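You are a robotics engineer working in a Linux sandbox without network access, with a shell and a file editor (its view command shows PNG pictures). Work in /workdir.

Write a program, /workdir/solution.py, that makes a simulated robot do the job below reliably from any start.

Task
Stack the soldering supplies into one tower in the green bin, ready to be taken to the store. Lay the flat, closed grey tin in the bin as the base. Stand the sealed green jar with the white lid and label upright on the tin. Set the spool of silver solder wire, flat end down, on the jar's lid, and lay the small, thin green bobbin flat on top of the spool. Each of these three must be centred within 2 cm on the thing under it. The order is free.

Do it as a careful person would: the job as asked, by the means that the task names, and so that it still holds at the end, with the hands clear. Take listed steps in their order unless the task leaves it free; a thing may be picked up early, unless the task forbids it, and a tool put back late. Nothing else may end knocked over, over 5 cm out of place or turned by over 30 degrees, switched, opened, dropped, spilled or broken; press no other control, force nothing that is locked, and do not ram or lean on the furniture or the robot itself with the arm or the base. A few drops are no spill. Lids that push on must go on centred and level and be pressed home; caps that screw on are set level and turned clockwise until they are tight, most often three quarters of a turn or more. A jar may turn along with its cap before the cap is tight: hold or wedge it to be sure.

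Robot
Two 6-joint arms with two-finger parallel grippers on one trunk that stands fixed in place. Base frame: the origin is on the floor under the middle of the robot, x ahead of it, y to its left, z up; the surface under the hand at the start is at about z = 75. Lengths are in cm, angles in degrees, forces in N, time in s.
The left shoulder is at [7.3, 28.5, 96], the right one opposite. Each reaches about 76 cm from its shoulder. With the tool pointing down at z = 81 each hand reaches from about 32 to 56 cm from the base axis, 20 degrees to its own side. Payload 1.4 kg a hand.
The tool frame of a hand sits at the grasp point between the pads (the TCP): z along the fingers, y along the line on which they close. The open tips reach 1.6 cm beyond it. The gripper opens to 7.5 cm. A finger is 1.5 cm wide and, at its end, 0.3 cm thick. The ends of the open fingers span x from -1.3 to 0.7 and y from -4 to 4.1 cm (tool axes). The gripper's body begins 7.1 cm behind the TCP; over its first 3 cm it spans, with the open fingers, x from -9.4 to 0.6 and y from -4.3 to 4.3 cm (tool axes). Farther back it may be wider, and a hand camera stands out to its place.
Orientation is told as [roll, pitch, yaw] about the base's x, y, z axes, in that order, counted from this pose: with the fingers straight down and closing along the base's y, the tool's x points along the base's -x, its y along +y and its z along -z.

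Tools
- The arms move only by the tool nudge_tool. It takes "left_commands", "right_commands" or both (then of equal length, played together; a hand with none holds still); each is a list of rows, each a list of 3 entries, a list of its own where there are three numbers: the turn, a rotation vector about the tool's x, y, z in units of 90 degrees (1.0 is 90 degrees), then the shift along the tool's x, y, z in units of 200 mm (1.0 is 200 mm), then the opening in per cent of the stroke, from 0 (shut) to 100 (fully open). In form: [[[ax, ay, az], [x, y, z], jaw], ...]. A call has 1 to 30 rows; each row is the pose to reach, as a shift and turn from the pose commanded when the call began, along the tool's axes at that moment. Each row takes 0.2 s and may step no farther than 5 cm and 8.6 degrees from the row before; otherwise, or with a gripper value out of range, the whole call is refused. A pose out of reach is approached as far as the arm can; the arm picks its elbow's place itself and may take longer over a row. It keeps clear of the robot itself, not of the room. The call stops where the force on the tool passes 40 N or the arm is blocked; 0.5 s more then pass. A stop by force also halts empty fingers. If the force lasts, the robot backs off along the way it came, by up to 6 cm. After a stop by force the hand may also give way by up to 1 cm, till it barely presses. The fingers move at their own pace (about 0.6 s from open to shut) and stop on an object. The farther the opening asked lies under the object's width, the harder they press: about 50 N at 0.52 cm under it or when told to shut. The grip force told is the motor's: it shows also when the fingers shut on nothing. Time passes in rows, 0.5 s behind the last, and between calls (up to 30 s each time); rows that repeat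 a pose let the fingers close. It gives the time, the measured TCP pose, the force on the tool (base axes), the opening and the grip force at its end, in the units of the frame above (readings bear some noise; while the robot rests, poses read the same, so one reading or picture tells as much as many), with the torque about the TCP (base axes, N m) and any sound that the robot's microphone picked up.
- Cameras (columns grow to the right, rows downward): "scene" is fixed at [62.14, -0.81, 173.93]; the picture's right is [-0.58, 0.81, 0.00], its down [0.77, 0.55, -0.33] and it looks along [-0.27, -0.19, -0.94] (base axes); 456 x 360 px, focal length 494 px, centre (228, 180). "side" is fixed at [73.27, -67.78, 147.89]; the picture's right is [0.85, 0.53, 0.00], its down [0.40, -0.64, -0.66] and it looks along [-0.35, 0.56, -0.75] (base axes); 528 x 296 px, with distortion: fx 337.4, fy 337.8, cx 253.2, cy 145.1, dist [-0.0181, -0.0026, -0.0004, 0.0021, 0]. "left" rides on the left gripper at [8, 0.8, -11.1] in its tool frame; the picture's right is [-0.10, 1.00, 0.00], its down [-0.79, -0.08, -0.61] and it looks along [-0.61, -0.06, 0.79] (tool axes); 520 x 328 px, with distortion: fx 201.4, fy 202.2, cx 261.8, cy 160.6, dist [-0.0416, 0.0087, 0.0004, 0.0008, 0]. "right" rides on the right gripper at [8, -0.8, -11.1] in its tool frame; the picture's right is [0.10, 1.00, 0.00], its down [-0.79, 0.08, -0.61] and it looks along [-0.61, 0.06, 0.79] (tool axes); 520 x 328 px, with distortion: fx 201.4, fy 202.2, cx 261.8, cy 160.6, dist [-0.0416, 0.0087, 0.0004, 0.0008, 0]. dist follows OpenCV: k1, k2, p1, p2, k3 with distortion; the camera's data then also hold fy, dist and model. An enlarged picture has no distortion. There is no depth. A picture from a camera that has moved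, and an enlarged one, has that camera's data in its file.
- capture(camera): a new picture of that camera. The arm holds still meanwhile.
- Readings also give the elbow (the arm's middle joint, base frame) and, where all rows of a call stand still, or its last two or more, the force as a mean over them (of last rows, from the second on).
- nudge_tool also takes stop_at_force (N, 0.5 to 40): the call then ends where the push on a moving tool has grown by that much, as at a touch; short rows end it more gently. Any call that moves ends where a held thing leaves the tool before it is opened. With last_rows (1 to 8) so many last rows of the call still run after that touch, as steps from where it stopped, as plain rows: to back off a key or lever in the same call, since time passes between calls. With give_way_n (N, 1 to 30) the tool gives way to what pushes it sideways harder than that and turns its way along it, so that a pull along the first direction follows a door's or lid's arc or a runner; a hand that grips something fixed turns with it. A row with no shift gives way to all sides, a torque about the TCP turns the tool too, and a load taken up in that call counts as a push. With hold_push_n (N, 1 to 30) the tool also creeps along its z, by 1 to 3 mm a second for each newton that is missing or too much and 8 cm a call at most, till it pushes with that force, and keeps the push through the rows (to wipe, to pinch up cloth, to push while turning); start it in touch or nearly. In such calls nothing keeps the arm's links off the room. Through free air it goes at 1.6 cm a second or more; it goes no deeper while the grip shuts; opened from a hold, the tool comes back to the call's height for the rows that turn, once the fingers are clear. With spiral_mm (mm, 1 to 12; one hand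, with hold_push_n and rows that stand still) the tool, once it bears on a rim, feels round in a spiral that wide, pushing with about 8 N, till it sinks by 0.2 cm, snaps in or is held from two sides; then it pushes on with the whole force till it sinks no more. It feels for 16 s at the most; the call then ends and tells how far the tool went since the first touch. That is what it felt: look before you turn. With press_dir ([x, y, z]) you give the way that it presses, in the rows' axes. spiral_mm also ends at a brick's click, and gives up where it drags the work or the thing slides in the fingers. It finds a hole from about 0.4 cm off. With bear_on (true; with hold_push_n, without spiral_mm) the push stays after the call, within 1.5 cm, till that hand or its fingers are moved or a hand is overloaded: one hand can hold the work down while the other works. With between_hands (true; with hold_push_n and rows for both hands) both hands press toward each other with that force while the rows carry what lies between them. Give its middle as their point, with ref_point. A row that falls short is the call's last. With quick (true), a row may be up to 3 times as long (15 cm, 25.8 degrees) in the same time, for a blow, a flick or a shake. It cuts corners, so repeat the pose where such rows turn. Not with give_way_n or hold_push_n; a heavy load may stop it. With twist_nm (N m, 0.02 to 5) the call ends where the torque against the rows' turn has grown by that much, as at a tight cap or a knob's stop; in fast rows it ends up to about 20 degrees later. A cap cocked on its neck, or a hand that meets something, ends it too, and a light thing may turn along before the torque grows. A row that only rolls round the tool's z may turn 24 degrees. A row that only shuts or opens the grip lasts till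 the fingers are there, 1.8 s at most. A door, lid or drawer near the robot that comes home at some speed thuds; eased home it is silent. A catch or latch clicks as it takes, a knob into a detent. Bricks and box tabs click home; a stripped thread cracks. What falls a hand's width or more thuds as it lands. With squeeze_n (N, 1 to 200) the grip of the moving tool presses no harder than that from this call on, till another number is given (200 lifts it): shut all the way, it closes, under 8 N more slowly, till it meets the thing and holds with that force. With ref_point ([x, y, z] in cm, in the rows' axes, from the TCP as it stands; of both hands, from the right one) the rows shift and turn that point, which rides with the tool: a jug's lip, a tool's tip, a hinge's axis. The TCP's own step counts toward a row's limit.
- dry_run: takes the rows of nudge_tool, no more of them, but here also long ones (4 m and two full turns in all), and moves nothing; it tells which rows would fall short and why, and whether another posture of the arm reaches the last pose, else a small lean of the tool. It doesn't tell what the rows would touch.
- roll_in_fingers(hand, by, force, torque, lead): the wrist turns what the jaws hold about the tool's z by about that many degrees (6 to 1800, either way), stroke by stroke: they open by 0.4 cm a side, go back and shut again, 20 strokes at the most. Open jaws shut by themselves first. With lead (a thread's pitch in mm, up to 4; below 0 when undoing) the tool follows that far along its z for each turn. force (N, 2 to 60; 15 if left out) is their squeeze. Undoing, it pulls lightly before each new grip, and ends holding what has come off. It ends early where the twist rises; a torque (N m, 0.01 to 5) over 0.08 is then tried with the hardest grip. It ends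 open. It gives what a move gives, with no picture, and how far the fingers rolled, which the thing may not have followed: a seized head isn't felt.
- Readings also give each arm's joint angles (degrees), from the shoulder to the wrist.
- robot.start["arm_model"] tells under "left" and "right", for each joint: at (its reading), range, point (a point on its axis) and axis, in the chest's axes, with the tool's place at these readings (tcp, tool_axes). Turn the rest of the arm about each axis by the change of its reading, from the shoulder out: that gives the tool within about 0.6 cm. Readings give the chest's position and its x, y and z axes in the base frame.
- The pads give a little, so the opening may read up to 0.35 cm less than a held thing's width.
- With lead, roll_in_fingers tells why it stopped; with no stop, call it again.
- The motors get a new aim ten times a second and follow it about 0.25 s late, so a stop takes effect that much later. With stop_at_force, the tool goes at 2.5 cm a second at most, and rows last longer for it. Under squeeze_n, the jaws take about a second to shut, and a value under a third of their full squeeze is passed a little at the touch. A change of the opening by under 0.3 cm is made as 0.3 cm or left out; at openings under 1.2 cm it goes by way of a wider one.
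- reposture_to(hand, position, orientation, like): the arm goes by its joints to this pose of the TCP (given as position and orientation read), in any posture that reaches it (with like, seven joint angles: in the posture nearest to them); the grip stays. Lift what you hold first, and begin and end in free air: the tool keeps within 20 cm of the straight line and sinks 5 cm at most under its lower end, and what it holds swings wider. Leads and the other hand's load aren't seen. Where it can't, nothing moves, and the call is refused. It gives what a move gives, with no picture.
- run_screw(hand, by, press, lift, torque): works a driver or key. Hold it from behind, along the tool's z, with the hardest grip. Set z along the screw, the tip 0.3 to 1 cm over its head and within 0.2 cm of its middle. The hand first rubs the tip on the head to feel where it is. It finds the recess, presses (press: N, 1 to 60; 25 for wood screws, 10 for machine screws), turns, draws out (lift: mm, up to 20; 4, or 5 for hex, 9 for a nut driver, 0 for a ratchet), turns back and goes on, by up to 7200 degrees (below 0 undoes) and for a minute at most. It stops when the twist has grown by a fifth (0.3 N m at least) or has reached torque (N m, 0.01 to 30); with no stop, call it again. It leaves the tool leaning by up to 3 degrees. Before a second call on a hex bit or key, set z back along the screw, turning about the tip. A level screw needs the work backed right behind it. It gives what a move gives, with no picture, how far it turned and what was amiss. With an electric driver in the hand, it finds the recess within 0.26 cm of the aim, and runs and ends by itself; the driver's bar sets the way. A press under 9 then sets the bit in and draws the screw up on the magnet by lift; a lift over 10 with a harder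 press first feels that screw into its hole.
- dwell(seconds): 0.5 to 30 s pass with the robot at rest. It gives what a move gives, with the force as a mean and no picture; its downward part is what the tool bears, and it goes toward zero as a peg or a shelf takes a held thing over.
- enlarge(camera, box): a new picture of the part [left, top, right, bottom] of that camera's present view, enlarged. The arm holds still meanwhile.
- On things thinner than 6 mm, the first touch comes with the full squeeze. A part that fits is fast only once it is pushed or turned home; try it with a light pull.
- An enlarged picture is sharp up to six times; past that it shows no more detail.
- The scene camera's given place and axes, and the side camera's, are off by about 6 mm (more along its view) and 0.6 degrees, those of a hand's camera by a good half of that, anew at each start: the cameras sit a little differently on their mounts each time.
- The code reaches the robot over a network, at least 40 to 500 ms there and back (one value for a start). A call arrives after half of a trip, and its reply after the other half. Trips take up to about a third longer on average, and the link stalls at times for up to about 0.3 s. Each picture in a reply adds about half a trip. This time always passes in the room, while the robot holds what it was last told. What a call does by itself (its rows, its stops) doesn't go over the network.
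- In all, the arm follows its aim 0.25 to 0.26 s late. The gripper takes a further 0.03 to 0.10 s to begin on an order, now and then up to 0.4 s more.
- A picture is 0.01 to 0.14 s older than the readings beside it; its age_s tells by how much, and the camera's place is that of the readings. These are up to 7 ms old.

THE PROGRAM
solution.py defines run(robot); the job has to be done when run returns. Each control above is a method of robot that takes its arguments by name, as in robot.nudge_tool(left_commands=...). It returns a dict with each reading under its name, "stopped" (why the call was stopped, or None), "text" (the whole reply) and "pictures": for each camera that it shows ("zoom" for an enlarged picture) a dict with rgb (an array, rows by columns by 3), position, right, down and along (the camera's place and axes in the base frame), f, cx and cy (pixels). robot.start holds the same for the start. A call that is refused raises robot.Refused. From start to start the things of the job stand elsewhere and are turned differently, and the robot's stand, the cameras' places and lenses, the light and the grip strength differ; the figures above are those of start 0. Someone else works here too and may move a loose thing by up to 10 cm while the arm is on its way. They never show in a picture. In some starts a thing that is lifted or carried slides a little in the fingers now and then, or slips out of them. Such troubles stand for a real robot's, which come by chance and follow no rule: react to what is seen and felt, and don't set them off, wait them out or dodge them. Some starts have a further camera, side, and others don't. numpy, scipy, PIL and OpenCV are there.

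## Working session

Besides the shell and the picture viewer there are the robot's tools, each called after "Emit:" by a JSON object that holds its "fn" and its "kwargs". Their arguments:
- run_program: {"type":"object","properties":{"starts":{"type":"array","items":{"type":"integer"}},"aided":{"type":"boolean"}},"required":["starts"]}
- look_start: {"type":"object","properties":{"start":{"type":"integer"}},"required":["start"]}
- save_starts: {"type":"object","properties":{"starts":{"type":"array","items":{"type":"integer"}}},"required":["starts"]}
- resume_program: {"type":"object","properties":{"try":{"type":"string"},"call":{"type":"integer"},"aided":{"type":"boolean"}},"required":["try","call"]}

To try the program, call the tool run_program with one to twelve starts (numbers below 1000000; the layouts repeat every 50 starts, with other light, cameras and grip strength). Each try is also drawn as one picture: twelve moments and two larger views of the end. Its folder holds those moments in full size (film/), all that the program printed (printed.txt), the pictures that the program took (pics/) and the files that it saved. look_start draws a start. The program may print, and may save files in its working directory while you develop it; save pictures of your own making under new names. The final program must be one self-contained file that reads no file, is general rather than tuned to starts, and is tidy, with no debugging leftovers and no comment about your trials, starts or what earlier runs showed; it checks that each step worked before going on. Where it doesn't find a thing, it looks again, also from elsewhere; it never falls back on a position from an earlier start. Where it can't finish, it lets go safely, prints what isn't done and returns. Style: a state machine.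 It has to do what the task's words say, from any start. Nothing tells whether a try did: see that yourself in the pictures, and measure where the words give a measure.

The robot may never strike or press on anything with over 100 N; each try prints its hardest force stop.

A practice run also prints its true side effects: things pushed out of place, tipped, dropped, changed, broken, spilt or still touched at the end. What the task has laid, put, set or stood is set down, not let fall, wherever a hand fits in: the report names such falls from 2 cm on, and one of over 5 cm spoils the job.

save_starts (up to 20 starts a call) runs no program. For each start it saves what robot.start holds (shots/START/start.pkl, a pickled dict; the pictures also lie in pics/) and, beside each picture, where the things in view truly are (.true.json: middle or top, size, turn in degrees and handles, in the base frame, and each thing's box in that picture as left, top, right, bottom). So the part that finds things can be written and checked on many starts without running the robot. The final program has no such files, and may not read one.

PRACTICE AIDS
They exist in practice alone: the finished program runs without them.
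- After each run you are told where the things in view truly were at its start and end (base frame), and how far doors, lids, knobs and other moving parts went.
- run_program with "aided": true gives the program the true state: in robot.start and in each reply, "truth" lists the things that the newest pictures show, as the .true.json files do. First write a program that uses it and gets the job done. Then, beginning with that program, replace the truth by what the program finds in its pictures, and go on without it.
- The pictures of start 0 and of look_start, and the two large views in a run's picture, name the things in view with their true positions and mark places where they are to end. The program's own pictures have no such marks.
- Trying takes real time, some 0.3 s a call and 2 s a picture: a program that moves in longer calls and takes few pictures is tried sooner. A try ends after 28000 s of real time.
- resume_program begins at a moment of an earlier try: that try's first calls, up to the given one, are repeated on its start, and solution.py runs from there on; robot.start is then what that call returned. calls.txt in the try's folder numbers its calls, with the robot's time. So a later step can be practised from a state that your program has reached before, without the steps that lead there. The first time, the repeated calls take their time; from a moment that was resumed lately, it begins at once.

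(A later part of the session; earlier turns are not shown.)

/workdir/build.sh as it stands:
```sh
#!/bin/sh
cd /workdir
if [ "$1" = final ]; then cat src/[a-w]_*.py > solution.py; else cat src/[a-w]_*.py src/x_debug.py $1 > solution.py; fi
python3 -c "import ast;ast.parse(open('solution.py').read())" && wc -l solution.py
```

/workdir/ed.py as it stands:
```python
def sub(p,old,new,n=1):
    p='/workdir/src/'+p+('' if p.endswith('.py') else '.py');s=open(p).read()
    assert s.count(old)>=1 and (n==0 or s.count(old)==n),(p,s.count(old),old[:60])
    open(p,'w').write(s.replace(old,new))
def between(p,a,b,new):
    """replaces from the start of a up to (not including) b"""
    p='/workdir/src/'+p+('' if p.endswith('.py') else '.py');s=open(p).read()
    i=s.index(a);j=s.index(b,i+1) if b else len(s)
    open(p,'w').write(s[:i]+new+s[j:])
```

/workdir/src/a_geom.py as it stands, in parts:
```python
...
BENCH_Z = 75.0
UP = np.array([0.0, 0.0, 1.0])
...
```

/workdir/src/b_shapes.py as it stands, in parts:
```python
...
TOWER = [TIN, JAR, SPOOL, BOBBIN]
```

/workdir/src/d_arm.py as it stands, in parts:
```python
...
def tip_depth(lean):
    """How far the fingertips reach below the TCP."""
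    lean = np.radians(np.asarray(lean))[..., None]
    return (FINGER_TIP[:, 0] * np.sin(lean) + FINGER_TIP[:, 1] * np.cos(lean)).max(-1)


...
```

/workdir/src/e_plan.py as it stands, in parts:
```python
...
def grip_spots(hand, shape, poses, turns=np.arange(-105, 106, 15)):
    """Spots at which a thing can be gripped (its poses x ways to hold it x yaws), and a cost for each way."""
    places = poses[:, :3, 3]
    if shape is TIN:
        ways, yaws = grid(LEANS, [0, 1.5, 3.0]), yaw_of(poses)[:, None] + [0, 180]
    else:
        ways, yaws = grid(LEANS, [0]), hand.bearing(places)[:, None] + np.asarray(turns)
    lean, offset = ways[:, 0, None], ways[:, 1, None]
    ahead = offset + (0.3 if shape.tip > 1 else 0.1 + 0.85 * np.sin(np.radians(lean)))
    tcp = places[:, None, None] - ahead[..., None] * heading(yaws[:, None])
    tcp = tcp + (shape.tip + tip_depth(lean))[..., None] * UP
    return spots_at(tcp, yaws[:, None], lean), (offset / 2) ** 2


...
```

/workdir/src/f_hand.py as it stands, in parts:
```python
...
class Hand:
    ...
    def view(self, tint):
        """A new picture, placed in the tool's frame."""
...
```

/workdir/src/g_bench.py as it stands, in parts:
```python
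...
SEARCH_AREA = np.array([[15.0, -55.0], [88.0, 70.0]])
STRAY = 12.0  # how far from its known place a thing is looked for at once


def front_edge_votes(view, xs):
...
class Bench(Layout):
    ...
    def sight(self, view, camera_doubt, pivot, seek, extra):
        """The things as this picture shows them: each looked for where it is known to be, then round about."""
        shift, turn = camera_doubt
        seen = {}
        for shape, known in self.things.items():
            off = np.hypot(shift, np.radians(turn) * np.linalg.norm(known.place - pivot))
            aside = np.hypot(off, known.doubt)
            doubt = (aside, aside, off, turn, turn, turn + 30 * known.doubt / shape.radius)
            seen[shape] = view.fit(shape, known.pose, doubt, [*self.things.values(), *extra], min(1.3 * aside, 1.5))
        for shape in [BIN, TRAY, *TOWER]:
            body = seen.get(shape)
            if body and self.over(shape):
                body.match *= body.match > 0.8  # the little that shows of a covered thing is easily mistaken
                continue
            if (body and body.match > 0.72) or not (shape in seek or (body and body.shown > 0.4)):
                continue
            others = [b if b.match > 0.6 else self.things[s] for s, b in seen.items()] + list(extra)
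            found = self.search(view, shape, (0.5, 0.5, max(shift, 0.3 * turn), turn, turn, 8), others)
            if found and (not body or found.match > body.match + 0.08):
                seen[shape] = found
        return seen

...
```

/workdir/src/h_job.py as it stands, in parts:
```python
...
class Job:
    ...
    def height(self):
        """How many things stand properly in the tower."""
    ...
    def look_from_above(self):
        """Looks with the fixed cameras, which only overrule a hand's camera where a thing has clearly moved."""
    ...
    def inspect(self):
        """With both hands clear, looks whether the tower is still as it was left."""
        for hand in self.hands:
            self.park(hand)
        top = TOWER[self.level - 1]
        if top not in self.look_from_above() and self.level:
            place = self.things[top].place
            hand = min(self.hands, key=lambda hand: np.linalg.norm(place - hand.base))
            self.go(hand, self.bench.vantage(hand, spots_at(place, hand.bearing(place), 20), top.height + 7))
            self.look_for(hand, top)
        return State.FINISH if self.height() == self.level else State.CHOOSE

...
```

```bash
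cd /workdir && python3 - <<'E'
from ed import *
sub('g_bench','''                body.match *= body.match > 0.8  # the little that shows of a covered thing is easily mistaken
''','''                body.match *= body.match > 0.8 and np.linalg.norm(body.place - view.eye) < CLOSE_UP
''')
sub('g_bench','''looked for at once
''','''looked for at once
CLOSE_UP = 45.0  # from farther off, the little that shows of a covered thing is easily mistaken
''')
sub('e_plan','''    tcp = tcp + (shape.tip + tip_depth(lean))[..., None] * UP
''','''    tip = max(shape.tip, 0.4 if places[0, 2] > BENCH_Z + 1 else 0.0)  # not down beside a thing that bears it
    tcp = tcp + (tip + tip_depth(lean))[..., None] * UP
''')
sub('h_job','''        top = TOWER[self.level - 1]
        if top not in self.look_from_above() and self.level:
''','''        top, confirmed = TOWER[self.level - 1], self.look_from_above()
        if self.level and (top not in confirmed or self.height() < self.level):
''')
E
./build.sh; cat src/c_vision.py
```

```text
2049 solution.py


# ---------------------------------------------------------------------------
# Vision
# ---------------------------------------------------------------------------


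class Body:
    """A shape at a pose, as it is known or as a picture shows it."""

    def __init__(self, shape, pose, doubt=1.0):
        self.shape, self.pose = shape, pose
        self.doubt = doubt  # how far off its place may be
        self.shown = 0.0  # share of its edges that nothing else hides
        self.match = 0.0  # share of those that the picture confirms
        self.closeness = 0.0  # the same, judged more strictly
        self.weight, self.pull = np.zeros((6, 6)), np.zeros(6)  # what these tell of a small motion of it

    @property
    def place(self):
        return self.pose[:3, 3]

    @property
    def middle(self):
        return self.place + self.pose[:3, 2] * self.shape.height / 2

    @property
    def confirmed(self):
        return self.match > 0.55 and self.shown * self.match > 0.17

    def hides(self, eye, points):
        eye, points = local(self.pose, eye), local(self.pose, points)
        hidden = np.zeros(len(points), bool)
        for solid in self.shape.solids:
            hidden |= solid.hides(eye, points)
        return hidden


class Stencil:
    """How a shape's top looks from straight above, as kernels for each yaw."""

    def __init__(self, shape):
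        self.cell, self.roam, yaw_step = shape.search
        self.reach = int((shape.radius + shape.anchor + 1.0) / self.cell)
        self.yaws = np.arange(0.0, max(shape.period, 1), yaw_step)
        span = np.arange(-self.reach, self.reach + 1) * self.cell
        offsets = grid(span, span, [0]).reshape(len(span), len(span), 3)
        rim = shape.edges(np.array([0.1, 0.0, 500.0]))
        rim = rim[rim[:, 2] > shape.height - 0.3]
        areas, lines = [], np.zeros((3, len(self.yaws), len(span), len(span)), np.float32)
        for k, turn in enumerate(upright([0, 0, 0], self.yaws)[:, :3, :3]):
            x, y, _ = np.moveaxis(offsets @ turn, -1, 0)
            self.names, wheres, self.leasts = zip(*shape.pattern(x + shape.anchor, y))
            areas.append([where / where.sum() for where in wheres])
            cells = ((rim[:, :3] - [shape.anchor, 0, 0]) @ turn.T / self.cell + self.reach).round().astype(int)
            tx, ty, _ = turn @ rim[:, 3:6].T
            for kernel, values in zip(lines[:, k], (ty * ty - tx * tx, -2 * tx * ty, 1.0)):
                np.add.at(kernel, (cells[:, 0], cells[:, 1]), values / len(rim))
        self.areas, self.lines = np.array(areas, np.float32).swapaxes(0, 1), lines

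    @staticmethod
    @functools.cache
    def of(shape):
        return Stencil(shape)

    def score(self, total, features, grain, known):
        agree = total(grain[0], self.lines[0]) + total(grain[1], self.lines[1])
        score = 0.15 + 0.85 * ramp(agree / np.maximum(total(known, self.lines[2]), 0.6), 0, 0.9)
        for feature, area, least in zip(features, self.areas, self.leasts):
            share = total(feature, area) / np.maximum(total(known, area), 0.5)
            score = score * np.maximum(least + (1 - least) * share, 0)
        return score


class View:
    """One picture with its camera and its colour features."""

    def __init__(self, picture, tint=None):
        self.pose = frame(*(np.asarray(picture[k], float) for k in ("right", "down", "along", "position")))
        self.pose[:3, :3] = Rotation.from_matrix(self.pose[:3, :3]).as_matrix()
        self.focal = np.array([picture["f"], picture.get("fy", picture["f"])])
        self.centre = np.array([picture["cx"], picture["cy"]]) - 0.5
        self.lens = picture.get("dist", np.zeros(5))
        rgb = cv2.GaussianBlur(np.asarray(picture["rgb"], np.float32), (0, 0), 0.6)
        self.size = np.array(rgb.shape[1::-1])
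        neutral = rgb[::3, ::3].reshape(-1, 3)
        neutral = np.vstack([neutral[neutral.min(1) > 0.65 * neutral.max(1)], [[160, 160, 160]]])
        level = max(np.percentile(neutral.mean(1), 80), 110.0)
        if tint is None:
            tint = np.median(neutral[neutral.mean(1) > 0.75 * min(level, 200)], axis=0)
        self.tint = tint / tint.mean()
        self.rgb = (rgb / (self.tint * level)).astype(np.float32)
        self.clear = np.ones(rgb.shape[:2], np.float32)
        self.features = self.colour_features()

    def colour_features(self):
        r, g, b = cv2.split(self.rgb)
        grey = (r + g + b) / 3
        green = ramp((g - np.maximum(r, 0.5 * (r + b))) / (g + 0.1), 0.1, 0.26) * ramp(g - b, -0.01, 0.02)
        orange = ramp((r - b) / (r + 0.05), 0.3, 0.5) * ramp((r - g) / (r + 0.05), 0.08, 0.18) * ramp(r, 0.35, 0.5)
        plain = 1 - ramp(np.ptp(self.rgb, axis=2) / (grey + 0.1), 0.22, 0.4)
        slope = np.hypot(cv2.Sobel(grey, -1, 1, 0), cv2.Sobel(grey, -1, 0, 1)) / (8 * (grey + 0.2))
        busy = ramp(cv2.GaussianBlur(slope, (0, 0), 1.0), 0.012, 0.035)
        pale = plain * ramp(grey, 0.25, 0.42)
        return {"green": green, "not green": 1 - green, "orange": orange, "pale": pale, "grey": grey,
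                "white": plain * ramp(grey, 0.55, 0.8), "busy": busy, "smooth": 1 - busy,
                "marked": np.maximum(busy * pale, green), "dark": (1 - green) * (1 - ramp(grey, 0.3, 0.5)),
                "yellow": ramp((np.minimum(r, g) - b) / (r + 0.1), 0.25, 0.45) * (1 - green)}

    @property
    def eye(self):
        return self.pose[:3, 3]

    def project(self, points):
        p = local(self.pose, points)
        depth = np.maximum(p[..., 2], 0.45 * np.hypot(p[..., 0], p[..., 1]) + 1e-6)
        x, y = p[..., 0] / depth, p[..., 1] / depth
        k1, k2, p1, p2, k3 = self.lens
        r = x * x + y * y
        gain = 1 + r * (k1 + r * (k2 + r * k3))
        bent = [x * gain + 2 * p1 * x * y + p2 * (r + 2 * x * x), y * gain + p1 * (r + 2 * y * y) + 2 * p2 * x * y]
        return np.stack(bent, -1) * self.focal + self.centre

    def sample(self, image, pixels, border=cv2.BORDER_CONSTANT):
        table = pixels.astype(np.float32).reshape(len(pixels), -1, 2)
        values = cv2.remap(image, table, None, cv2.INTER_LINEAR, borderMode=border)
        return values.reshape(pixels.shape[:-1] + image.shape[2:])

    def sees(self, points):
        pixels = self.project(points)
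        inside = ((pixels > 3) & (pixels < self.size - 4)).all(-1)
        return inside & (self.sample(self.clear, pixels) > 0.99)

    def scale_at(self, point):
        """Pixels per cm."""
        return self.focal[0] / max(local(self.pose, point)[2], 5.0)

    def blank(self, hull, margin):
        """Marks the picture of a convex part of the robot as telling nothing."""
        outline = cv2.convexHull(self.project(hull).round().astype(np.int32))
        cv2.fillConvexPoly(self.clear, outline, 0)
        cv2.polylines(self.clear, [outline], True, 0, 2 * margin + 1)

    # -- searching ------------------------------------------------------------

    def top_view(self, points, names):
        """The named features, the grain of the edges and what is known at all, at points of a level plane."""
        pixels = self.project(points)
        known = cv2.erode(self.sample(self.clear, pixels), np.ones((3, 3)))
        grey = self.sample(self.features["grey"], pixels, cv2.BORDER_REPLICATE)
        grey = cv2.GaussianBlur(np.log(grey + 0.2), (0, 0), 0.7)
        dx, dy = cv2.Sobel(grey, -1, 0, 1), cv2.Sobel(grey, -1, 1, 0)
        power = dx * dx + dy * dy + 0.08 ** 2
        grain = [known * (dx * dx - dy * dy) / power, known * 2 * dx * dy / power]
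        return [known * self.sample(self.features[name], pixels) for name in names], grain, known

    def candidates(self, shape, foot_z, low, high, count):
        """Likely (score, pose) of a shape that stands at a height between two corners, the best first."""
        stencil = Stencil.of(shape)
        cell, reach, roam = stencil.cell, stencil.reach, stencil.roam
        border = reach + roam
        rim = border * cell + shape.anchor
        xs, ys = (np.arange(a - rim, b + rim + cell, cell) for a, b in zip(low, high))
        points = grid(xs, ys, [foot_z + shape.height]).reshape(len(xs), len(ys), 3)
        images = self.top_view(points, stencil.names)

        def any_yaw(image, kernels):
            return cv2.filter2D(image, -1, kernels.mean(0))[border:-border, border:-border]

        def each_yaw(image, kernels):
            patch = image[i:i + 2 * border + 1, j:j + 2 * border + 1]
            windows = np.lib.stride_tricks.sliding_window_view(patch, kernels.shape[1:])
            return np.tensordot(windows, kernels, ((2, 3), (1, 2)))

        rough = stencil.score(any_yaw, *images).astype(np.float32)
        least = max(0.01, 0.25 * rough.max())
        found = []
        for _ in range(2 * count):
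            i, j = np.unravel_index(rough.argmax(), rough.shape)
            if rough[i, j] < least:
                break
            cv2.circle(rough, (int(j), int(i)), roam + 3, 0, -1)
            fine = stencil.score(each_yaw, *images)
            for _ in range(2 if shape is BIN else 1):
                a, b, k = np.unravel_index(fine.argmax(), fine.shape)
                yaw = stencil.yaws[k]
                origin = points[i + reach + a, j + reach + b] - shape.anchor * heading(yaw) - shape.height * UP
                found.append((fine[a, b, k], upright(origin, yaw)))
                fine[:, :, abs(wrap(stencil.yaws - yaw, 180)) < 40] = 0
        found.sort(key=lambda item: -item[0])
        return [item for item in found[:count] if item[0] > max(0.04, 0.4 * found[0][0])]

    def colour_match(self, body):
        """How well the colours on a body's top fit its pattern (0 to 1)."""
        shape = body.shape
        span = np.arange(-shape.radius - 1, shape.radius + 1, 0.8 * shape.search[0])
        points = grid(span, span, [shape.height])
        score = 1.0
        for name, where, least in shape.pattern(points[:, 0], points[:, 1]):
            spots = carry(body.pose, points[where])
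            spots = spots[self.sees(spots)]
            if least <= 0:
                share = self.sample(self.features[name], self.project(spots)).mean() if len(spots) else 0.7
                score *= max(least + (1 - least) * share, 0)
        return score

    # -- fitting --------------------------------------------------------------

    def visible_edges(self, body, others):
        edges = body.shape.edges(local(body.pose, self.eye))
        turn = body.pose[:3, :3].T
        edges = np.column_stack([carry(body.pose, edges[:, :3]), edges[:, 3:6] @ turn,
                                 edges[:, 6:9] @ turn, edges[:, 9]])
        edges = edges[~body.hides(self.eye, edges[:, :3])]
        seen = self.sees(edges[:, :3]) if len(edges) else np.zeros(0, bool)
        for other in others:
            if other.shape is not body.shape:
                seen &= ~other.hides(self.eye, edges[:, :3])
        body.shown = seen.sum() / max(len(seen), 1)
        return edges[seen]

    def find_edges(self, edges, gate):
        """Looks across each edge: (offset in pixels, trust, pixels per cm of shift along each base axis)."""
        points, kind = edges[:, :3], edges[:, 9:10]
        pixels = self.project(points)
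        slopes = np.stack([self.project(points + 0.01 * axis) - pixels for axis in np.eye(3)], -1) / 0.01
        along = unit(np.einsum("nij,nj->ni", slopes, edges[:, 3:6]))
        across = along[:, ::-1] * [1, -1]
        across *= np.where(np.einsum("ni,nij,nj->n", across, slopes, edges[:, 6:9]) < 0, -1, 1)[:, None]
        half = int(min(2.5 * gate, 40)) + 5
        steps = np.arange(-half, half + 1)
        track = pixels[:, None] + steps[:, None] * across[:, None]

        def profile(image):
            return sum(self.sample(image, track + k * along[:, None], cv2.BORDER_REPLICATE) for k in (-1.2, 0, 1.2)) / 3

        rgb, green, orange = profile(self.rgb), profile(self.features["green"]), profile(self.features["orange"])
        change = (rgb[:, 2:] - rgb[:, :-2]) / (rgb.mean((1, 2), keepdims=True) + 0.2)
        size = np.linalg.norm(change, axis=2)
        before, peak, after = size[:, :-2], size[:, 1:-1], size[:, 2:]
        darkens = change[:, 1:-1].sum(2) < 0
        fitting = np.select(
            [kind == GREEN, kind == GREENER, kind == ORANGE, kind == BRIGHTER, kind == DARKER],
            [green[:, :-4] * (1 - 0.6 * green[:, 4:]), green[:, :-4] * (1 - green[:, 4:]),
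             orange[:, :-4] * (1 - 0.9 * orange[:, 4:]), np.where(darkens, 1.0, 0.5) * (1 - green[:, :-4]),
             np.where(darkens, 0.0, 1.0)], 0.7)
        trust = fitting * ramp(peak, 0.015, 0.06) * (0.6 + 0.4 * ramp(peak, 0.06, 0.4))
        trust *= (peak >= before) & (peak > after) & (self.sample(self.clear, track[:, 2:-2]) > 0.99)
        offset = steps[2:-2] + 0.5 * (after - before) / np.maximum(2 * peak - before - after, 1e-6)
        pick = np.arange(len(points)), (trust * np.exp(-0.5 * (steps[2:-2] / (gate + 0.5)) ** 2)).argmax(1)
        return np.clip(offset[pick], -half, half), trust[pick], np.einsum("ni,nij->nj", across, slopes)

    def rough_turn(self, bodies, pivot, most):
        """The twist about a pivot that brings the camera roughly into line with the bodies' coloured edges."""
        edges = np.vstack([np.zeros((0, 10))] + [self.visible_edges(body, bodies)[::2] for body in bodies])
        turns = grid(*[np.linspace(-most, most, 13)] * 3)
        back = Rotation.from_rotvec(turns, degrees=True).as_matrix()
        score = -2.0 * dot(turns, turns) / most ** 2
        for kind, name in ((GREEN, "green"), (GREENER, "green"), (ORANGE, "orange"), (DARKER, "dark")):
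            some = edges[edges[:, 9] == kind]
            if len(some):
                inner, outer = (self.project((some[:, :3] + way * some[:, 6:9] - pivot) @ back + pivot) for way in (-0.7, 0.7))
                step = self.sample(self.features[name], inner) - self.sample(self.features[name], outer)
                score += (step * self.sample(self.clear, inner) * self.sample(self.clear, outer)).sum(1)
        return np.r_[0, 0, 0, np.radians(turns[score.argmax()])]

    def fit(self, shape, pose, doubt, others=(), slack=0.5, hinge=None):
        """The shape, moved from a pose within a doubt (three cm, three degrees) onto the picture's edges.

        It turns about the given hinge, or else about the middle of its foot.
        """
        body = Body(shape, pose)
        prior = 1 / (np.asarray(doubt) * TWIST_UNITS) ** 2
        moved = np.zeros(6)
        for slack in slack * 0.65 ** np.arange(8):
            edges = self.visible_edges(body, others)
            if len(edges) < 12:
                body.match = 0.0
                break
            scale = self.scale_at(edges[:, :3].mean(0))
            gate = max(slack * scale, 0.9 + 0.04 * scale)
            offset, trust, slope = self.find_edges(edges, gate)
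            pivot = body.place if hinge is None else hinge
            slopes = np.hstack([slope, np.cross(edges[:, :3] - pivot, slope)])
            miss = offset
            for widen in (2.0, 1.3, 1.0):
                weighted = slopes.T * trust / (gate + miss ** 2 / (widen ** 2 * gate)) ** 2
                step = np.linalg.solve(weighted @ slopes + np.diag(prior), weighted @ offset - prior * moved)
                miss = offset - slopes @ step
            moved += step
            body.pose = nudged(step, pivot) @ body.pose
            body.match = np.mean((abs(miss) < 1.4 * gate) * ramp(trust, 0.05, 0.25))
            body.closeness = np.mean(ramp(trust, 0.05, 0.25) / (1 + (2 * miss / gate) ** 2))
            independent = min(0.5, 25 / len(edges))
            body.weight, body.pull = independent * weighted @ slopes, independent * weighted @ miss
        return body
```

Emit:
{"fn": "run_program", "kwargs": {"starts": [27,34,36,37,38,39,40,41,42,44,47,48], "aided": true}}

```text
start 27: the program ran to its end; ended at 203 s after 107 calls; force stops 0; side effects: none; picture: runs/018_start27/film.png
truly, at the start (base frame, cm): desiccant tin middle [48.8, -12.9, 75.7], turned -140.0 degrees; green pass bin 901 top [55.0, 9.8, 75.4], turned -86.0 degrees; cold paste jar middle [37.0, 7.8, 78.0], turned -30.0 degrees; solder spool middle [27.9, 17.3, 77.0], turned -114.0 degrees; solder wick bobbin middle [32.5, -18.1, 75.4], turned -21.0 degrees; lid middle [37.0, 7.8, 80.6], turned -30.0 degrees; green pass bin middle [55.0, 9.8, 78.0], turned -86.0 degrees; small transformer middle [50.3, 41.4, 77.7], turned -88.0 degrees; black antistatic tray middle [50.0, 44.8, 76.2], turned -83.0 degrees; small transformer middle [49.8, 48.3, 77.7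], turned -79.0 degrees; pin headers box middle [50.0, -70.0, 78.0], turned -60.0 degrees
truly, at the end (base frame, cm): desiccant tin middle [53.4, 9.9, 76.1], turned -116.0 degrees; green pass bin 901 top [55.0, 9.8, 75.4], turned -86.0 degrees; cold paste jar middle [53.3, 10.2, 79.8], turned -18.0 degrees; solder spool middle [53.2, 10.1, 85.1], turned -77.0 degrees; solder wick bobbin middle [53.0, 10.2, 87.6], turned 16.0 degrees; small transformer middle [49.8, 48.3, 77.7], turned -79.0 degrees; small transformer middle [50.3, 41.4, 77.7], turned -88.0 degrees; black antistatic tray middle [50.0, 44.8, 76.2], turned -83.0 degrees; pin headers box middle [50.0, -70.0, 78.0], turned -60.0 degrees
The tower stands in the bin.

start 34: the program ran to its end; ended at 300 s after 201 calls; force stops 0; side effects: none; picture: runs/018_start34/film.png
truly, at the start (base frame, cm): desiccant tin middle [62.9, -8.0, 75.7], turned 71.0 degrees; green pass bin 901 top [60.0, 15.9, 75.4], turned -86.0 degrees; cold paste jar middle [42.0, 13.9, 78.0], turned -30.0 degrees; solder spool middle [34.9, 24.7, 77.0], turned 73.0 degrees; solder wick bobbin middle [54.8, 2.0, 75.4], turned -157.0 degrees; lid middle [42.0, 13.9, 80.6], turned -30.0 degrees; green pass bin middle [60.0, 15.9, 78.0], turned -86.0 degrees
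truly, at the end (base frame, cm): desiccant tin middle [58.5, 15.8, 76.1], turned -45.0 degrees; green pass bin 901 top [60.0, 15.9, 75.4], turned -86.0 degrees; cold paste jar middle [58.2, 15.9, 79.8], turned -25.0 degrees; solder spool middle [58.0, 15.9, 85.1], turned 22.0 degrees; solder wick bobbin middle [57.8, 16.1, 87.6], turned -97.0 degrees; small transformer middle [54.8, 54.4, 77.7], turned -79.0 degrees; small transformer middle [55.3, 47.5, 77.7], turned -88.0 degrees; black antistatic tray middle [55.0, 50.9, 76.2], turned -83.0 degrees; pin headers box middle [55.0, -65.0, 78.0], turned -60.0 degrees
GRASP: the left arm stopped in row 6 (left hand): the held thing left the tool; the commanded pose is now the measured one
GRASP: the bobbin is not under the hand
GRASP: the bobbin is not under the hand
GRASP: the bobbin is not under the hand
The tower stands in the bin.

start 36: the program ran to its end; ended at 219 s after 130 calls; force stops 0; side effects: none; picture: runs/018_start36/film.png
truly, at the start (base frame, cm): desiccant tin middle [42.4, -1.6, 75.7], turned -108.0 degrees; green pass bin 901 top [50.0, 22.9, 75.4], turned -86.0 degrees; cold paste jar middle [32.0, 20.9, 78.0], turned -30.0 degrees; solder spool middle [28.9, 34.1, 77.0], turned 176.0 degrees; solder wick bobbin middle [28.7, 6.3, 75.4], turned -82.0 degrees; lid middle [32.0, 20.9, 80.6], turned -30.0 degrees; small transformer middle [45.3, 54.5, 77.7], turned -88.0 degrees; black antistatic tray middle [45.0, 57.9, 76.2], turned -83.0 degrees; small transformer middle [44.8, 61.4, 77.7], turned -79.0 degrees; green pass bin middle [50.0, 22.9, 78.0], turned -86.0 degrees; seventh assembly bench isolator dial middle [22.8, 49.5, 67.2], turned to 90.0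 degrees (shut 0.0, open 90.0); pin headers box middle [45.0, -70.0, 78.0], turned -60.0 degrees
truly, at the end (base frame, cm): desiccant tin middle [48.2, 22.8, 76.1], turned -56.0 degrees; cold paste jar middle [47.9, 23.1, 79.8], turned -5.0 degrees; solder spool middle [47.8, 23.0, 85.1], turned -153.0 degrees; solder wick bobbin middle [47.8, 23.1, 87.6], turned -29.0 degrees; small transformer middle [45.3, 54.5, 77.7], turned -88.0 degrees; small transformer middle [44.8, 61.4, 77.7], turned -79.0 degrees; black antistatic tray middle [45.0, 57.9, 76.2], turned -83.0 degrees; seventh assembly bench isolator dial middle [22.8, 49.5, 67.2], turned to 90.0 degrees (shut 0.0, open 90.0); pin headers box middle [45.0, -70.0, 78.0], turned -60.0 degrees; lid middle [47.9, 23.1, 82.4], turned -5.0 degrees; green pass bin middle [50.0, 22.9, 78.0], turned -86.0 degrees
truly, parts that move: seventh assembly bench isolator dial turns from 0 (shut) to 90 (open) degrees: 90 at the start, 90 to 90 on the way, 90 at the end
CARRY: the left arm stopped in row 5 (left hand): the held thing left the tool; the commanded pose is now the measured one
The tower stands in the bin.

start 37: the program ran to its end; ended at 377 s after 200 calls; force stops 0; side effects: none; picture: runs/018_start37/film.png
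truly, at the start (base frame, cm): desiccant tin middle [66.9, -7.7, 75.7], turned 76.0 degrees; green pass bin 901 top [78.1, 10.0, 75.4], turned -86.0 degrees; cold paste jar middle [60.1, 8.0, 78.0], turned -30.0 degrees; solder spool middle [54.7, 25.5, 77.0], turned 105.0 degrees; solder wick bobbin middle [51.4, -4.3, 75.4], turned 25.0 degrees; lid middle [60.1, 8.0, 80.6], turned -30.0 degrees; pin headers box middle [55.0, -65.0, 78.0], turned -60.0 degrees
truly, at the end (base frame, cm): desiccant tin middle [74.1, 10.3, 76.1], turned 2.0 degrees; green pass bin 901 top [75.8, 10.3, 75.4], turned -87.0 degrees; cold paste jar middle [74.0, 10.5, 79.8], turned -28.0 degrees; solder spool middle [73.7, 10.5, 85.1], turned 152.0 degrees; solder wick bobbin middle [73.6, 10.7, 87.6], turned 44.0 degrees; pin headers box middle [55.0, -65.0, 78.0], turned -60.0 degrees
The tower stands in the bin.

start 38: the program ran to its end; ended at 201 s after 130 calls; force stops 0; side effects: none; picture: runs/018_start38/film.png
truly, at the start (base frame, cm): desiccant tin middle [55.0, 3.9, 75.7], turned -125.0 degrees; green pass bin 901 top [55.0, 22.8, 75.4], turned -86.0 degrees; cold paste jar middle [37.0, 20.8, 78.0], turned -30.0 degrees; solder spool middle [28.8, 39.4, 77.0], turned -67.0 degrees; solder wick bobbin middle [45.1, 7.7, 75.4], turned -161.0 degrees; lid middle [37.0, 20.8, 80.6], turned -30.0 degrees; green pass bin middle [55.0, 22.8, 78.0], turned -86.0 degrees; small transformer middle [50.3, 54.4, 77.7], turned -88.0 degrees; pin headers box middle [50.0, -70.0, 78.0], turned -60.0 degrees; black antistatic tray middle [50.0, 57.8, 76.2], turned -83.0 degrees; small transformer middle [49.8, 61.3, 77.7], turned -79.0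 degrees
truly, at the end (base frame, cm): desiccant tin middle [53.7, 22.8, 76.1], turned 134.0 degrees; green pass bin 901 top [55.0, 22.8, 75.4], turned -86.0 degrees; cold paste jar middle [53.5, 23.0, 79.8], turned -22.0 degrees; solder spool middle [53.0, 23.0, 85.1], turned -141.0 degrees; solder wick bobbin middle [52.9, 23.0, 87.6], turned -95.0 degrees; small transformer middle [50.3, 54.4, 77.7], turned -88.0 degrees; small transformer middle [49.8, 61.3, 77.7], turned -79.0 degrees; black antistatic tray middle [50.0, 57.8, 76.2], turned -83.0 degrees; pin headers box middle [50.0, -70.0, 78.0], turned -60.0 degrees; lid middle [53.5, 23.0, 82.4], turned -22.0 degrees; green pass bin middle [55.0, 22.8, 78.0], turned -86.0 degrees
The tower stands in the bin.

start 39: the program ran to its end; ended at 158 s after 108 calls; force stops 0; side effects: none; picture: runs/018_start39/film.png
truly, at the start (base frame, cm): desiccant tin middle [56.8, -27.4, 75.7], turned -129.0 degrees; green pass bin 901 top [60.0, -2.5, 75.4], turned -86.0 degrees; cold paste jar middle [42.0, -4.5, 78.0], turned -30.0 degrees; solder spool middle [36.2, 7.2, 77.0], turned -30.0 degrees; solder wick bobbin middle [47.2, -27.6, 75.4], turned 111.0 degrees; lid middle [42.0, -4.5, 80.6], turned -30.0 degrees; green pass bin middle [60.0, -2.5, 78.0], turned -86.0 degrees; small transformer middle [55.3, 29.1, 77.7], turned -88.0 degrees
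truly, at the end (base frame, cm): desiccant tin middle [58.3, -2.8, 76.1], turned -177.0 degrees; green pass bin 901 top [60.0, -2.5, 75.4], turned -86.0 degrees; cold paste jar middle [58.4, -3.1, 79.8], turned -39.0 degrees; solder spool middle [58.4, -3.4, 85.1], turned -43.0 degrees; solder wick bobbin middle [58.2, -3.4, 87.6], turned 135.0 degrees; small transformer middle [54.8, 36.0, 77.7], turned -79.0 degrees; pin headers box middle [55.0, -70.0, 78.0], turned -60.0 degrees; black antistatic tray middle [55.0, 32.5, 76.2], turned -83.0 degrees; small transformer middle [55.3, 29.1, 77.7], turned -88.0 degrees
The tower stands in the bin.

start 40: the program ran to its end; ended at 169 s after 109 calls; force stops 0; side effects: none; picture: runs/018_start40/film.png
truly, at the start (base frame, cm): desiccant tin middle [50.2, -2.7, 75.7], turned 17.0 degrees; green pass bin 901 top [55.0, 21.9, 75.4], turned -86.0 degrees; cold paste jar middle [37.0, 19.9, 78.0], turned -30.0 degrees; solder spool middle [31.2, 38.7, 77.0], turned -177.0 degrees; solder wick bobbin middle [27.8, 13.6, 75.4], turned -146.0 degrees; lid middle [37.0, 19.9, 80.6], turned -30.0 degrees; small transformer middle [50.3, 53.5, 77.7], turned -88.0 degrees; green pass bin middle [55.0, 21.9, 78.0], turned -86.0 degrees; black antistatic tray middle [50.0, 56.9, 76.2], turned -83.0 degrees; pin headers box middle [50.0, -65.0, 78.0], turned -60.0 degrees; small transformer middle [49.8, 60.4, 77.7], turned -79.0 degrees
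truly, at the end (base frame, cm): desiccant tin middle [55.6, 22.0, 76.1], turned 3.0 degrees; green pass bin 901 top [55.0, 21.9, 75.4], turned -86.0 degrees; cold paste jar middle [55.4, 22.1, 79.8], turned -23.0 degrees; solder spool middle [55.2, 21.9, 85.1], turned 118.0 degrees; solder wick bobbin middle [55.0, 21.9, 87.6], turned -90.0 degrees; small transformer middle [50.3, 53.5, 77.7], turned -88.0 degrees; small transformer middle [49.8, 60.4, 77.7], turned -79.0 degrees; black antistatic tray middle [50.0, 56.9, 76.2], turned -83.0 degrees; pin headers box middle [50.0, -65.0, 78.0], turned -60.0 degrees; lid middle [55.4, 22.1, 82.4], turned -23.0 degrees; green pass bin middle [55.0, 21.9, 78.0], turned -86.0 degrees
The tower stands in the bin.

start 41: the program ran to its end; ended at 201 s after 96 calls; force stops 0; side effects: paste cold1 tipped; picture: runs/018_start41/film.png
truly, at the start (base frame, cm): desiccant tin middle [63.8, -12.3, 75.7], turned 41.0 degrees; green pass bin 901 top [53.4, 5.0, 75.4], turned -86.0 degrees; cold paste jar middle [35.4, 3.0, 78.0], turned -30.0 degrees; solder spool middle [45.5, 19.3, 77.0], turned 26.0 degrees; solder wick bobbin middle [45.6, -17.0, 75.4], turned -94.0 degrees; lid middle [35.4, 3.0, 80.6], turned -30.0 degrees; green pass bin middle [53.4, 5.0, 78.0], turned -86.0 degrees; small transformer middle [48.7, 36.6, 77.7], turned -88.0 degrees; black antistatic tray middle [48.4, 40.0, 76.2], turned -83.0 degrees; small transformer middle [48.2, 43.5, 77.7], turned -79.0 degrees
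truly, at the end (base frame, cm): desiccant tin middle [53.8, 5.4, 76.1], turned 64.0 degrees; green pass bin 901 top [53.4, 5.0, 75.4], turned -86.0 degrees; cold paste jar middle [35.6, -5.4, 78.1], turned -7.0 degrees; solder spool middle [45.5, 19.3, 77.0], turned 26.0 degrees; solder wick bobbin middle [45.6, -17.0, 75.4], turned -94.0 degrees; small transformer middle [48.2, 43.5, 77.7], turned -79.0 degrees; black antistatic tray middle [48.4, 40.0, 76.2], turned -83.0 degrees; small transformer middle [48.7, 36.6, 77.7], turned -88.0 degrees; pin headers box middle [55.0, -70.0, 78.0], turned -60.0 degrees
CARRY: the left arm stopped in row 6 (left hand): the held thing left the tool; the commanded pose is now the measured one
APPROACH: the jar is not where it was expected
Not found: the jar.
Not done: the jar is not in its place in the tower.
Not done: the spool is not in its place in the tower.
Not done: the bobbin is not in its place in the tower.

start 42: the program ran to its end; ended at 161 s after 112 calls; force stops 0; side effects: none; picture: runs/018_start42/film.png
truly, at the start (base frame, cm): desiccant tin middle [57.8, -29.2, 75.7], turned 168.0 degrees; green pass bin 901 top [60.0, -14.5, 75.4], turned -86.0 degrees; cold paste jar middle [42.0, -16.5, 78.0], turned -30.0 degrees; solder spool middle [40.3, -3.2, 77.0], turned -42.0 degrees; solder wick bobbin middle [45.9, -38.2, 75.4], turned -61.0 degrees; lid middle [42.0, -16.5, 80.6], turned -30.0 degrees; small transformer middle [55.3, 17.1, 77.7], turned -88.0 degrees; green pass bin middle [60.0, -14.5, 78.0], turned -86.0 degrees; black antistatic tray middle [55.0, 20.5, 76.2], turned -83.0 degrees; small transformer middle [54.8, 24.0, 77.7], turned -79.0 degrees
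truly, at the end (base frame, cm): desiccant tin middle [58.6, -14.6, 76.1], turned -176.0 degrees; green pass bin 901 top [60.0, -14.4, 75.4], turned -86.0 degrees; cold paste jar middle [58.5, -15.1, 79.8], turned -35.0 degrees; solder spool middle [58.7, -15.5, 85.1], turned -60.0 degrees; solder wick bobbin middle [58.7, -15.7, 87.6], turned -34.0 degrees; pin headers box middle [55.0, -70.0, 78.0], turned -60.0 degrees; small transformer middle [54.8, 24.0, 77.7], turned -79.0 degrees
The tower stands in the bin.

start 44: the program ran to its end; ended at 189 s after 135 calls; force stops 0; side effects: none; picture: runs/018_start44/film.png
truly, at the start (base frame, cm): desiccant tin middle [51.8, -6.9, 75.7], turned 37.0 degrees; green pass bin 901 top [55.0, 14.8, 75.4], turned -86.0 degrees; cold paste jar middle [37.0, 12.8, 78.0], turned -30.0 degrees; solder spool middle [34.9, 33.5, 77.0], turned 178.0 degrees; solder wick bobbin middle [30.3, -8.7, 75.4], turned 15.0 degrees; lid middle [37.0, 12.8, 80.6], turned -30.0 degrees; green pass bin middle [55.0, 14.8, 78.0], turned -86.0 degrees; small transformer middle [50.3, 46.4, 77.7], turned -88.0 degrees; black antistatic tray middle [50.0, 49.8, 76.2], turned -83.0 degrees; small transformer middle [49.8, 53.3, 77.7], turned -79.0 degrees; pin headers box middle [50.0, -70.0, 78.0], turned -60.0 degrees
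truly, at the end (base frame, cm): desiccant tin middle [53.4, 14.7, 76.1], turned -57.0 degrees; green pass bin 901 top [55.0, 14.8, 75.4], turned -86.0 degrees; cold paste jar middle [53.2, 15.0, 79.8], turned -18.0 degrees; solder spool middle [53.0, 14.9, 85.1], turned 156.0 degrees; solder wick bobbin middle [52.9, 15.0, 87.6], turned 55.0 degrees; small transformer middle [49.8, 53.3, 77.7], turned -79.0 degrees; small transformer middle [50.3, 46.4, 77.7], turned -88.0 degrees; black antistatic tray middle [50.0, 49.8, 76.2], turned -83.0 degrees; pin headers box middle [50.0, -70.0, 78.0], turned -60.0 degrees
The tower stands in the bin.

start 47: the program ran to its end; ended at 192 s after 130 calls; force stops 0; side effects: none; picture: runs/018_start47/film.png
truly, at the start (base frame, cm): desiccant tin middle [52.8, -1.1, 75.7], turned -103.0 degrees; green pass bin 901 top [55.0, 24.5, 75.4], turned -86.0 degrees; cold paste jar middle [37.0, 22.5, 78.0], turned -30.0 degrees; solder spool middle [29.6, 37.0, 77.0], turned -52.0 degrees; solder wick bobbin middle [30.3, 3.8, 75.4], turned -12.0 degrees; lid middle [37.0, 22.5, 80.6], turned -30.0 degrees; green pass bin middle [55.0, 24.5, 78.0], turned -86.0 degrees; small transformer middle [50.3, 56.1, 77.7], turned -88.0 degrees; black antistatic tray middle [50.0, 59.5, 76.2], turned -83.0 degrees; pin headers box middle [50.0, -65.0, 78.0], turned -60.0 degrees; small transformer middle [49.8, 63.0, 77.7], turned -79.0 degrees
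truly, at the end (base frame, cm): desiccant tin middle [53.3, 24.3, 76.1], turned 134.0 degrees; green pass bin 901 top [55.0, 24.5, 75.4], turned -86.0 degrees; cold paste jar middle [52.8, 24.5, 79.8], turned -22.0 degrees; solder spool middle [52.5, 24.4, 85.1], turned -116.0 degrees; solder wick bobbin middle [52.1, 24.5, 87.6], turned 26.0 degrees; small transformer middle [50.3, 56.1, 77.7], turned -88.0 degrees; small transformer middle [49.8, 63.0, 77.7], turned -79.0 degrees; black antistatic tray middle [50.0, 59.5, 76.2], turned -83.0 degrees; pin headers box middle [50.0, -65.0, 78.0], turned -60.0 degrees; lid middle [52.8, 24.5, 82.4], turned -22.0 degrees; green pass bin middle [55.0, 24.5, 78.0], turned -86.0 degrees
The tower stands in the bin.

start 48: the program ran to its end; ended at 162 s after 104 calls; force stops 0; side effects: paste cold1 tipped; picture: runs/018_start48/film.png
truly, at the start (base frame, cm): desiccant tin middle [58.3, -21.2, 75.7], turned 146.0 degrees; green pass bin 901 top [60.0, 10.4, 75.4], turned -86.0 degrees; cold paste jar middle [42.0, 8.4, 78.0], turned -30.0 degrees; solder spool middle [42.9, 23.5, 77.0], turned -154.0 degrees; solder wick bobbin middle [45.8, -7.7, 75.4], turned 59.0 degrees; lid middle [42.0, 8.4, 80.6], turned -30.0 degrees; green pass bin middle [60.0, 10.4, 78.0], turned -86.0 degrees; pin headers box middle [55.0, -70.0, 78.0], turned -60.0 degrees; small transformer middle [55.3, 42.0, 77.7], turned -88.0 degrees
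truly, at the end (base frame, cm): desiccant tin middle [58.3, 10.4, 76.1], turned 124.0 degrees; green pass bin 901 top [60.0, 10.4, 75.4], turned -86.0 degrees; cold paste jar middle [36.9, 2.2, 78.1], turned -40.0 degrees; solder spool middle [42.9, 23.5, 77.0], turned -154.0 degrees; solder wick bobbin middle [45.8, -7.7, 75.4], turned 59.0 degrees; small transformer middle [54.8, 48.9, 77.7], turned -79.0 degrees; small transformer middle [55.3, 42.0, 77.7], turned -88.0 degrees; black antistatic tray middle [55.0, 45.4, 76.2], turned -83.0 degrees; pin headers box middle [55.0, -70.0, 78.0], turned -60.0 degrees
CARRY: the left arm stopped in row 6 (left hand): the held thing left the tool; the commanded pose is now the measured one
Not found: the jar.
Not done: the jar is not in its place in the tower.
Not done: the spool is not in its place in the tower.
Not done: the bobbin is not in its place in the tower.
```

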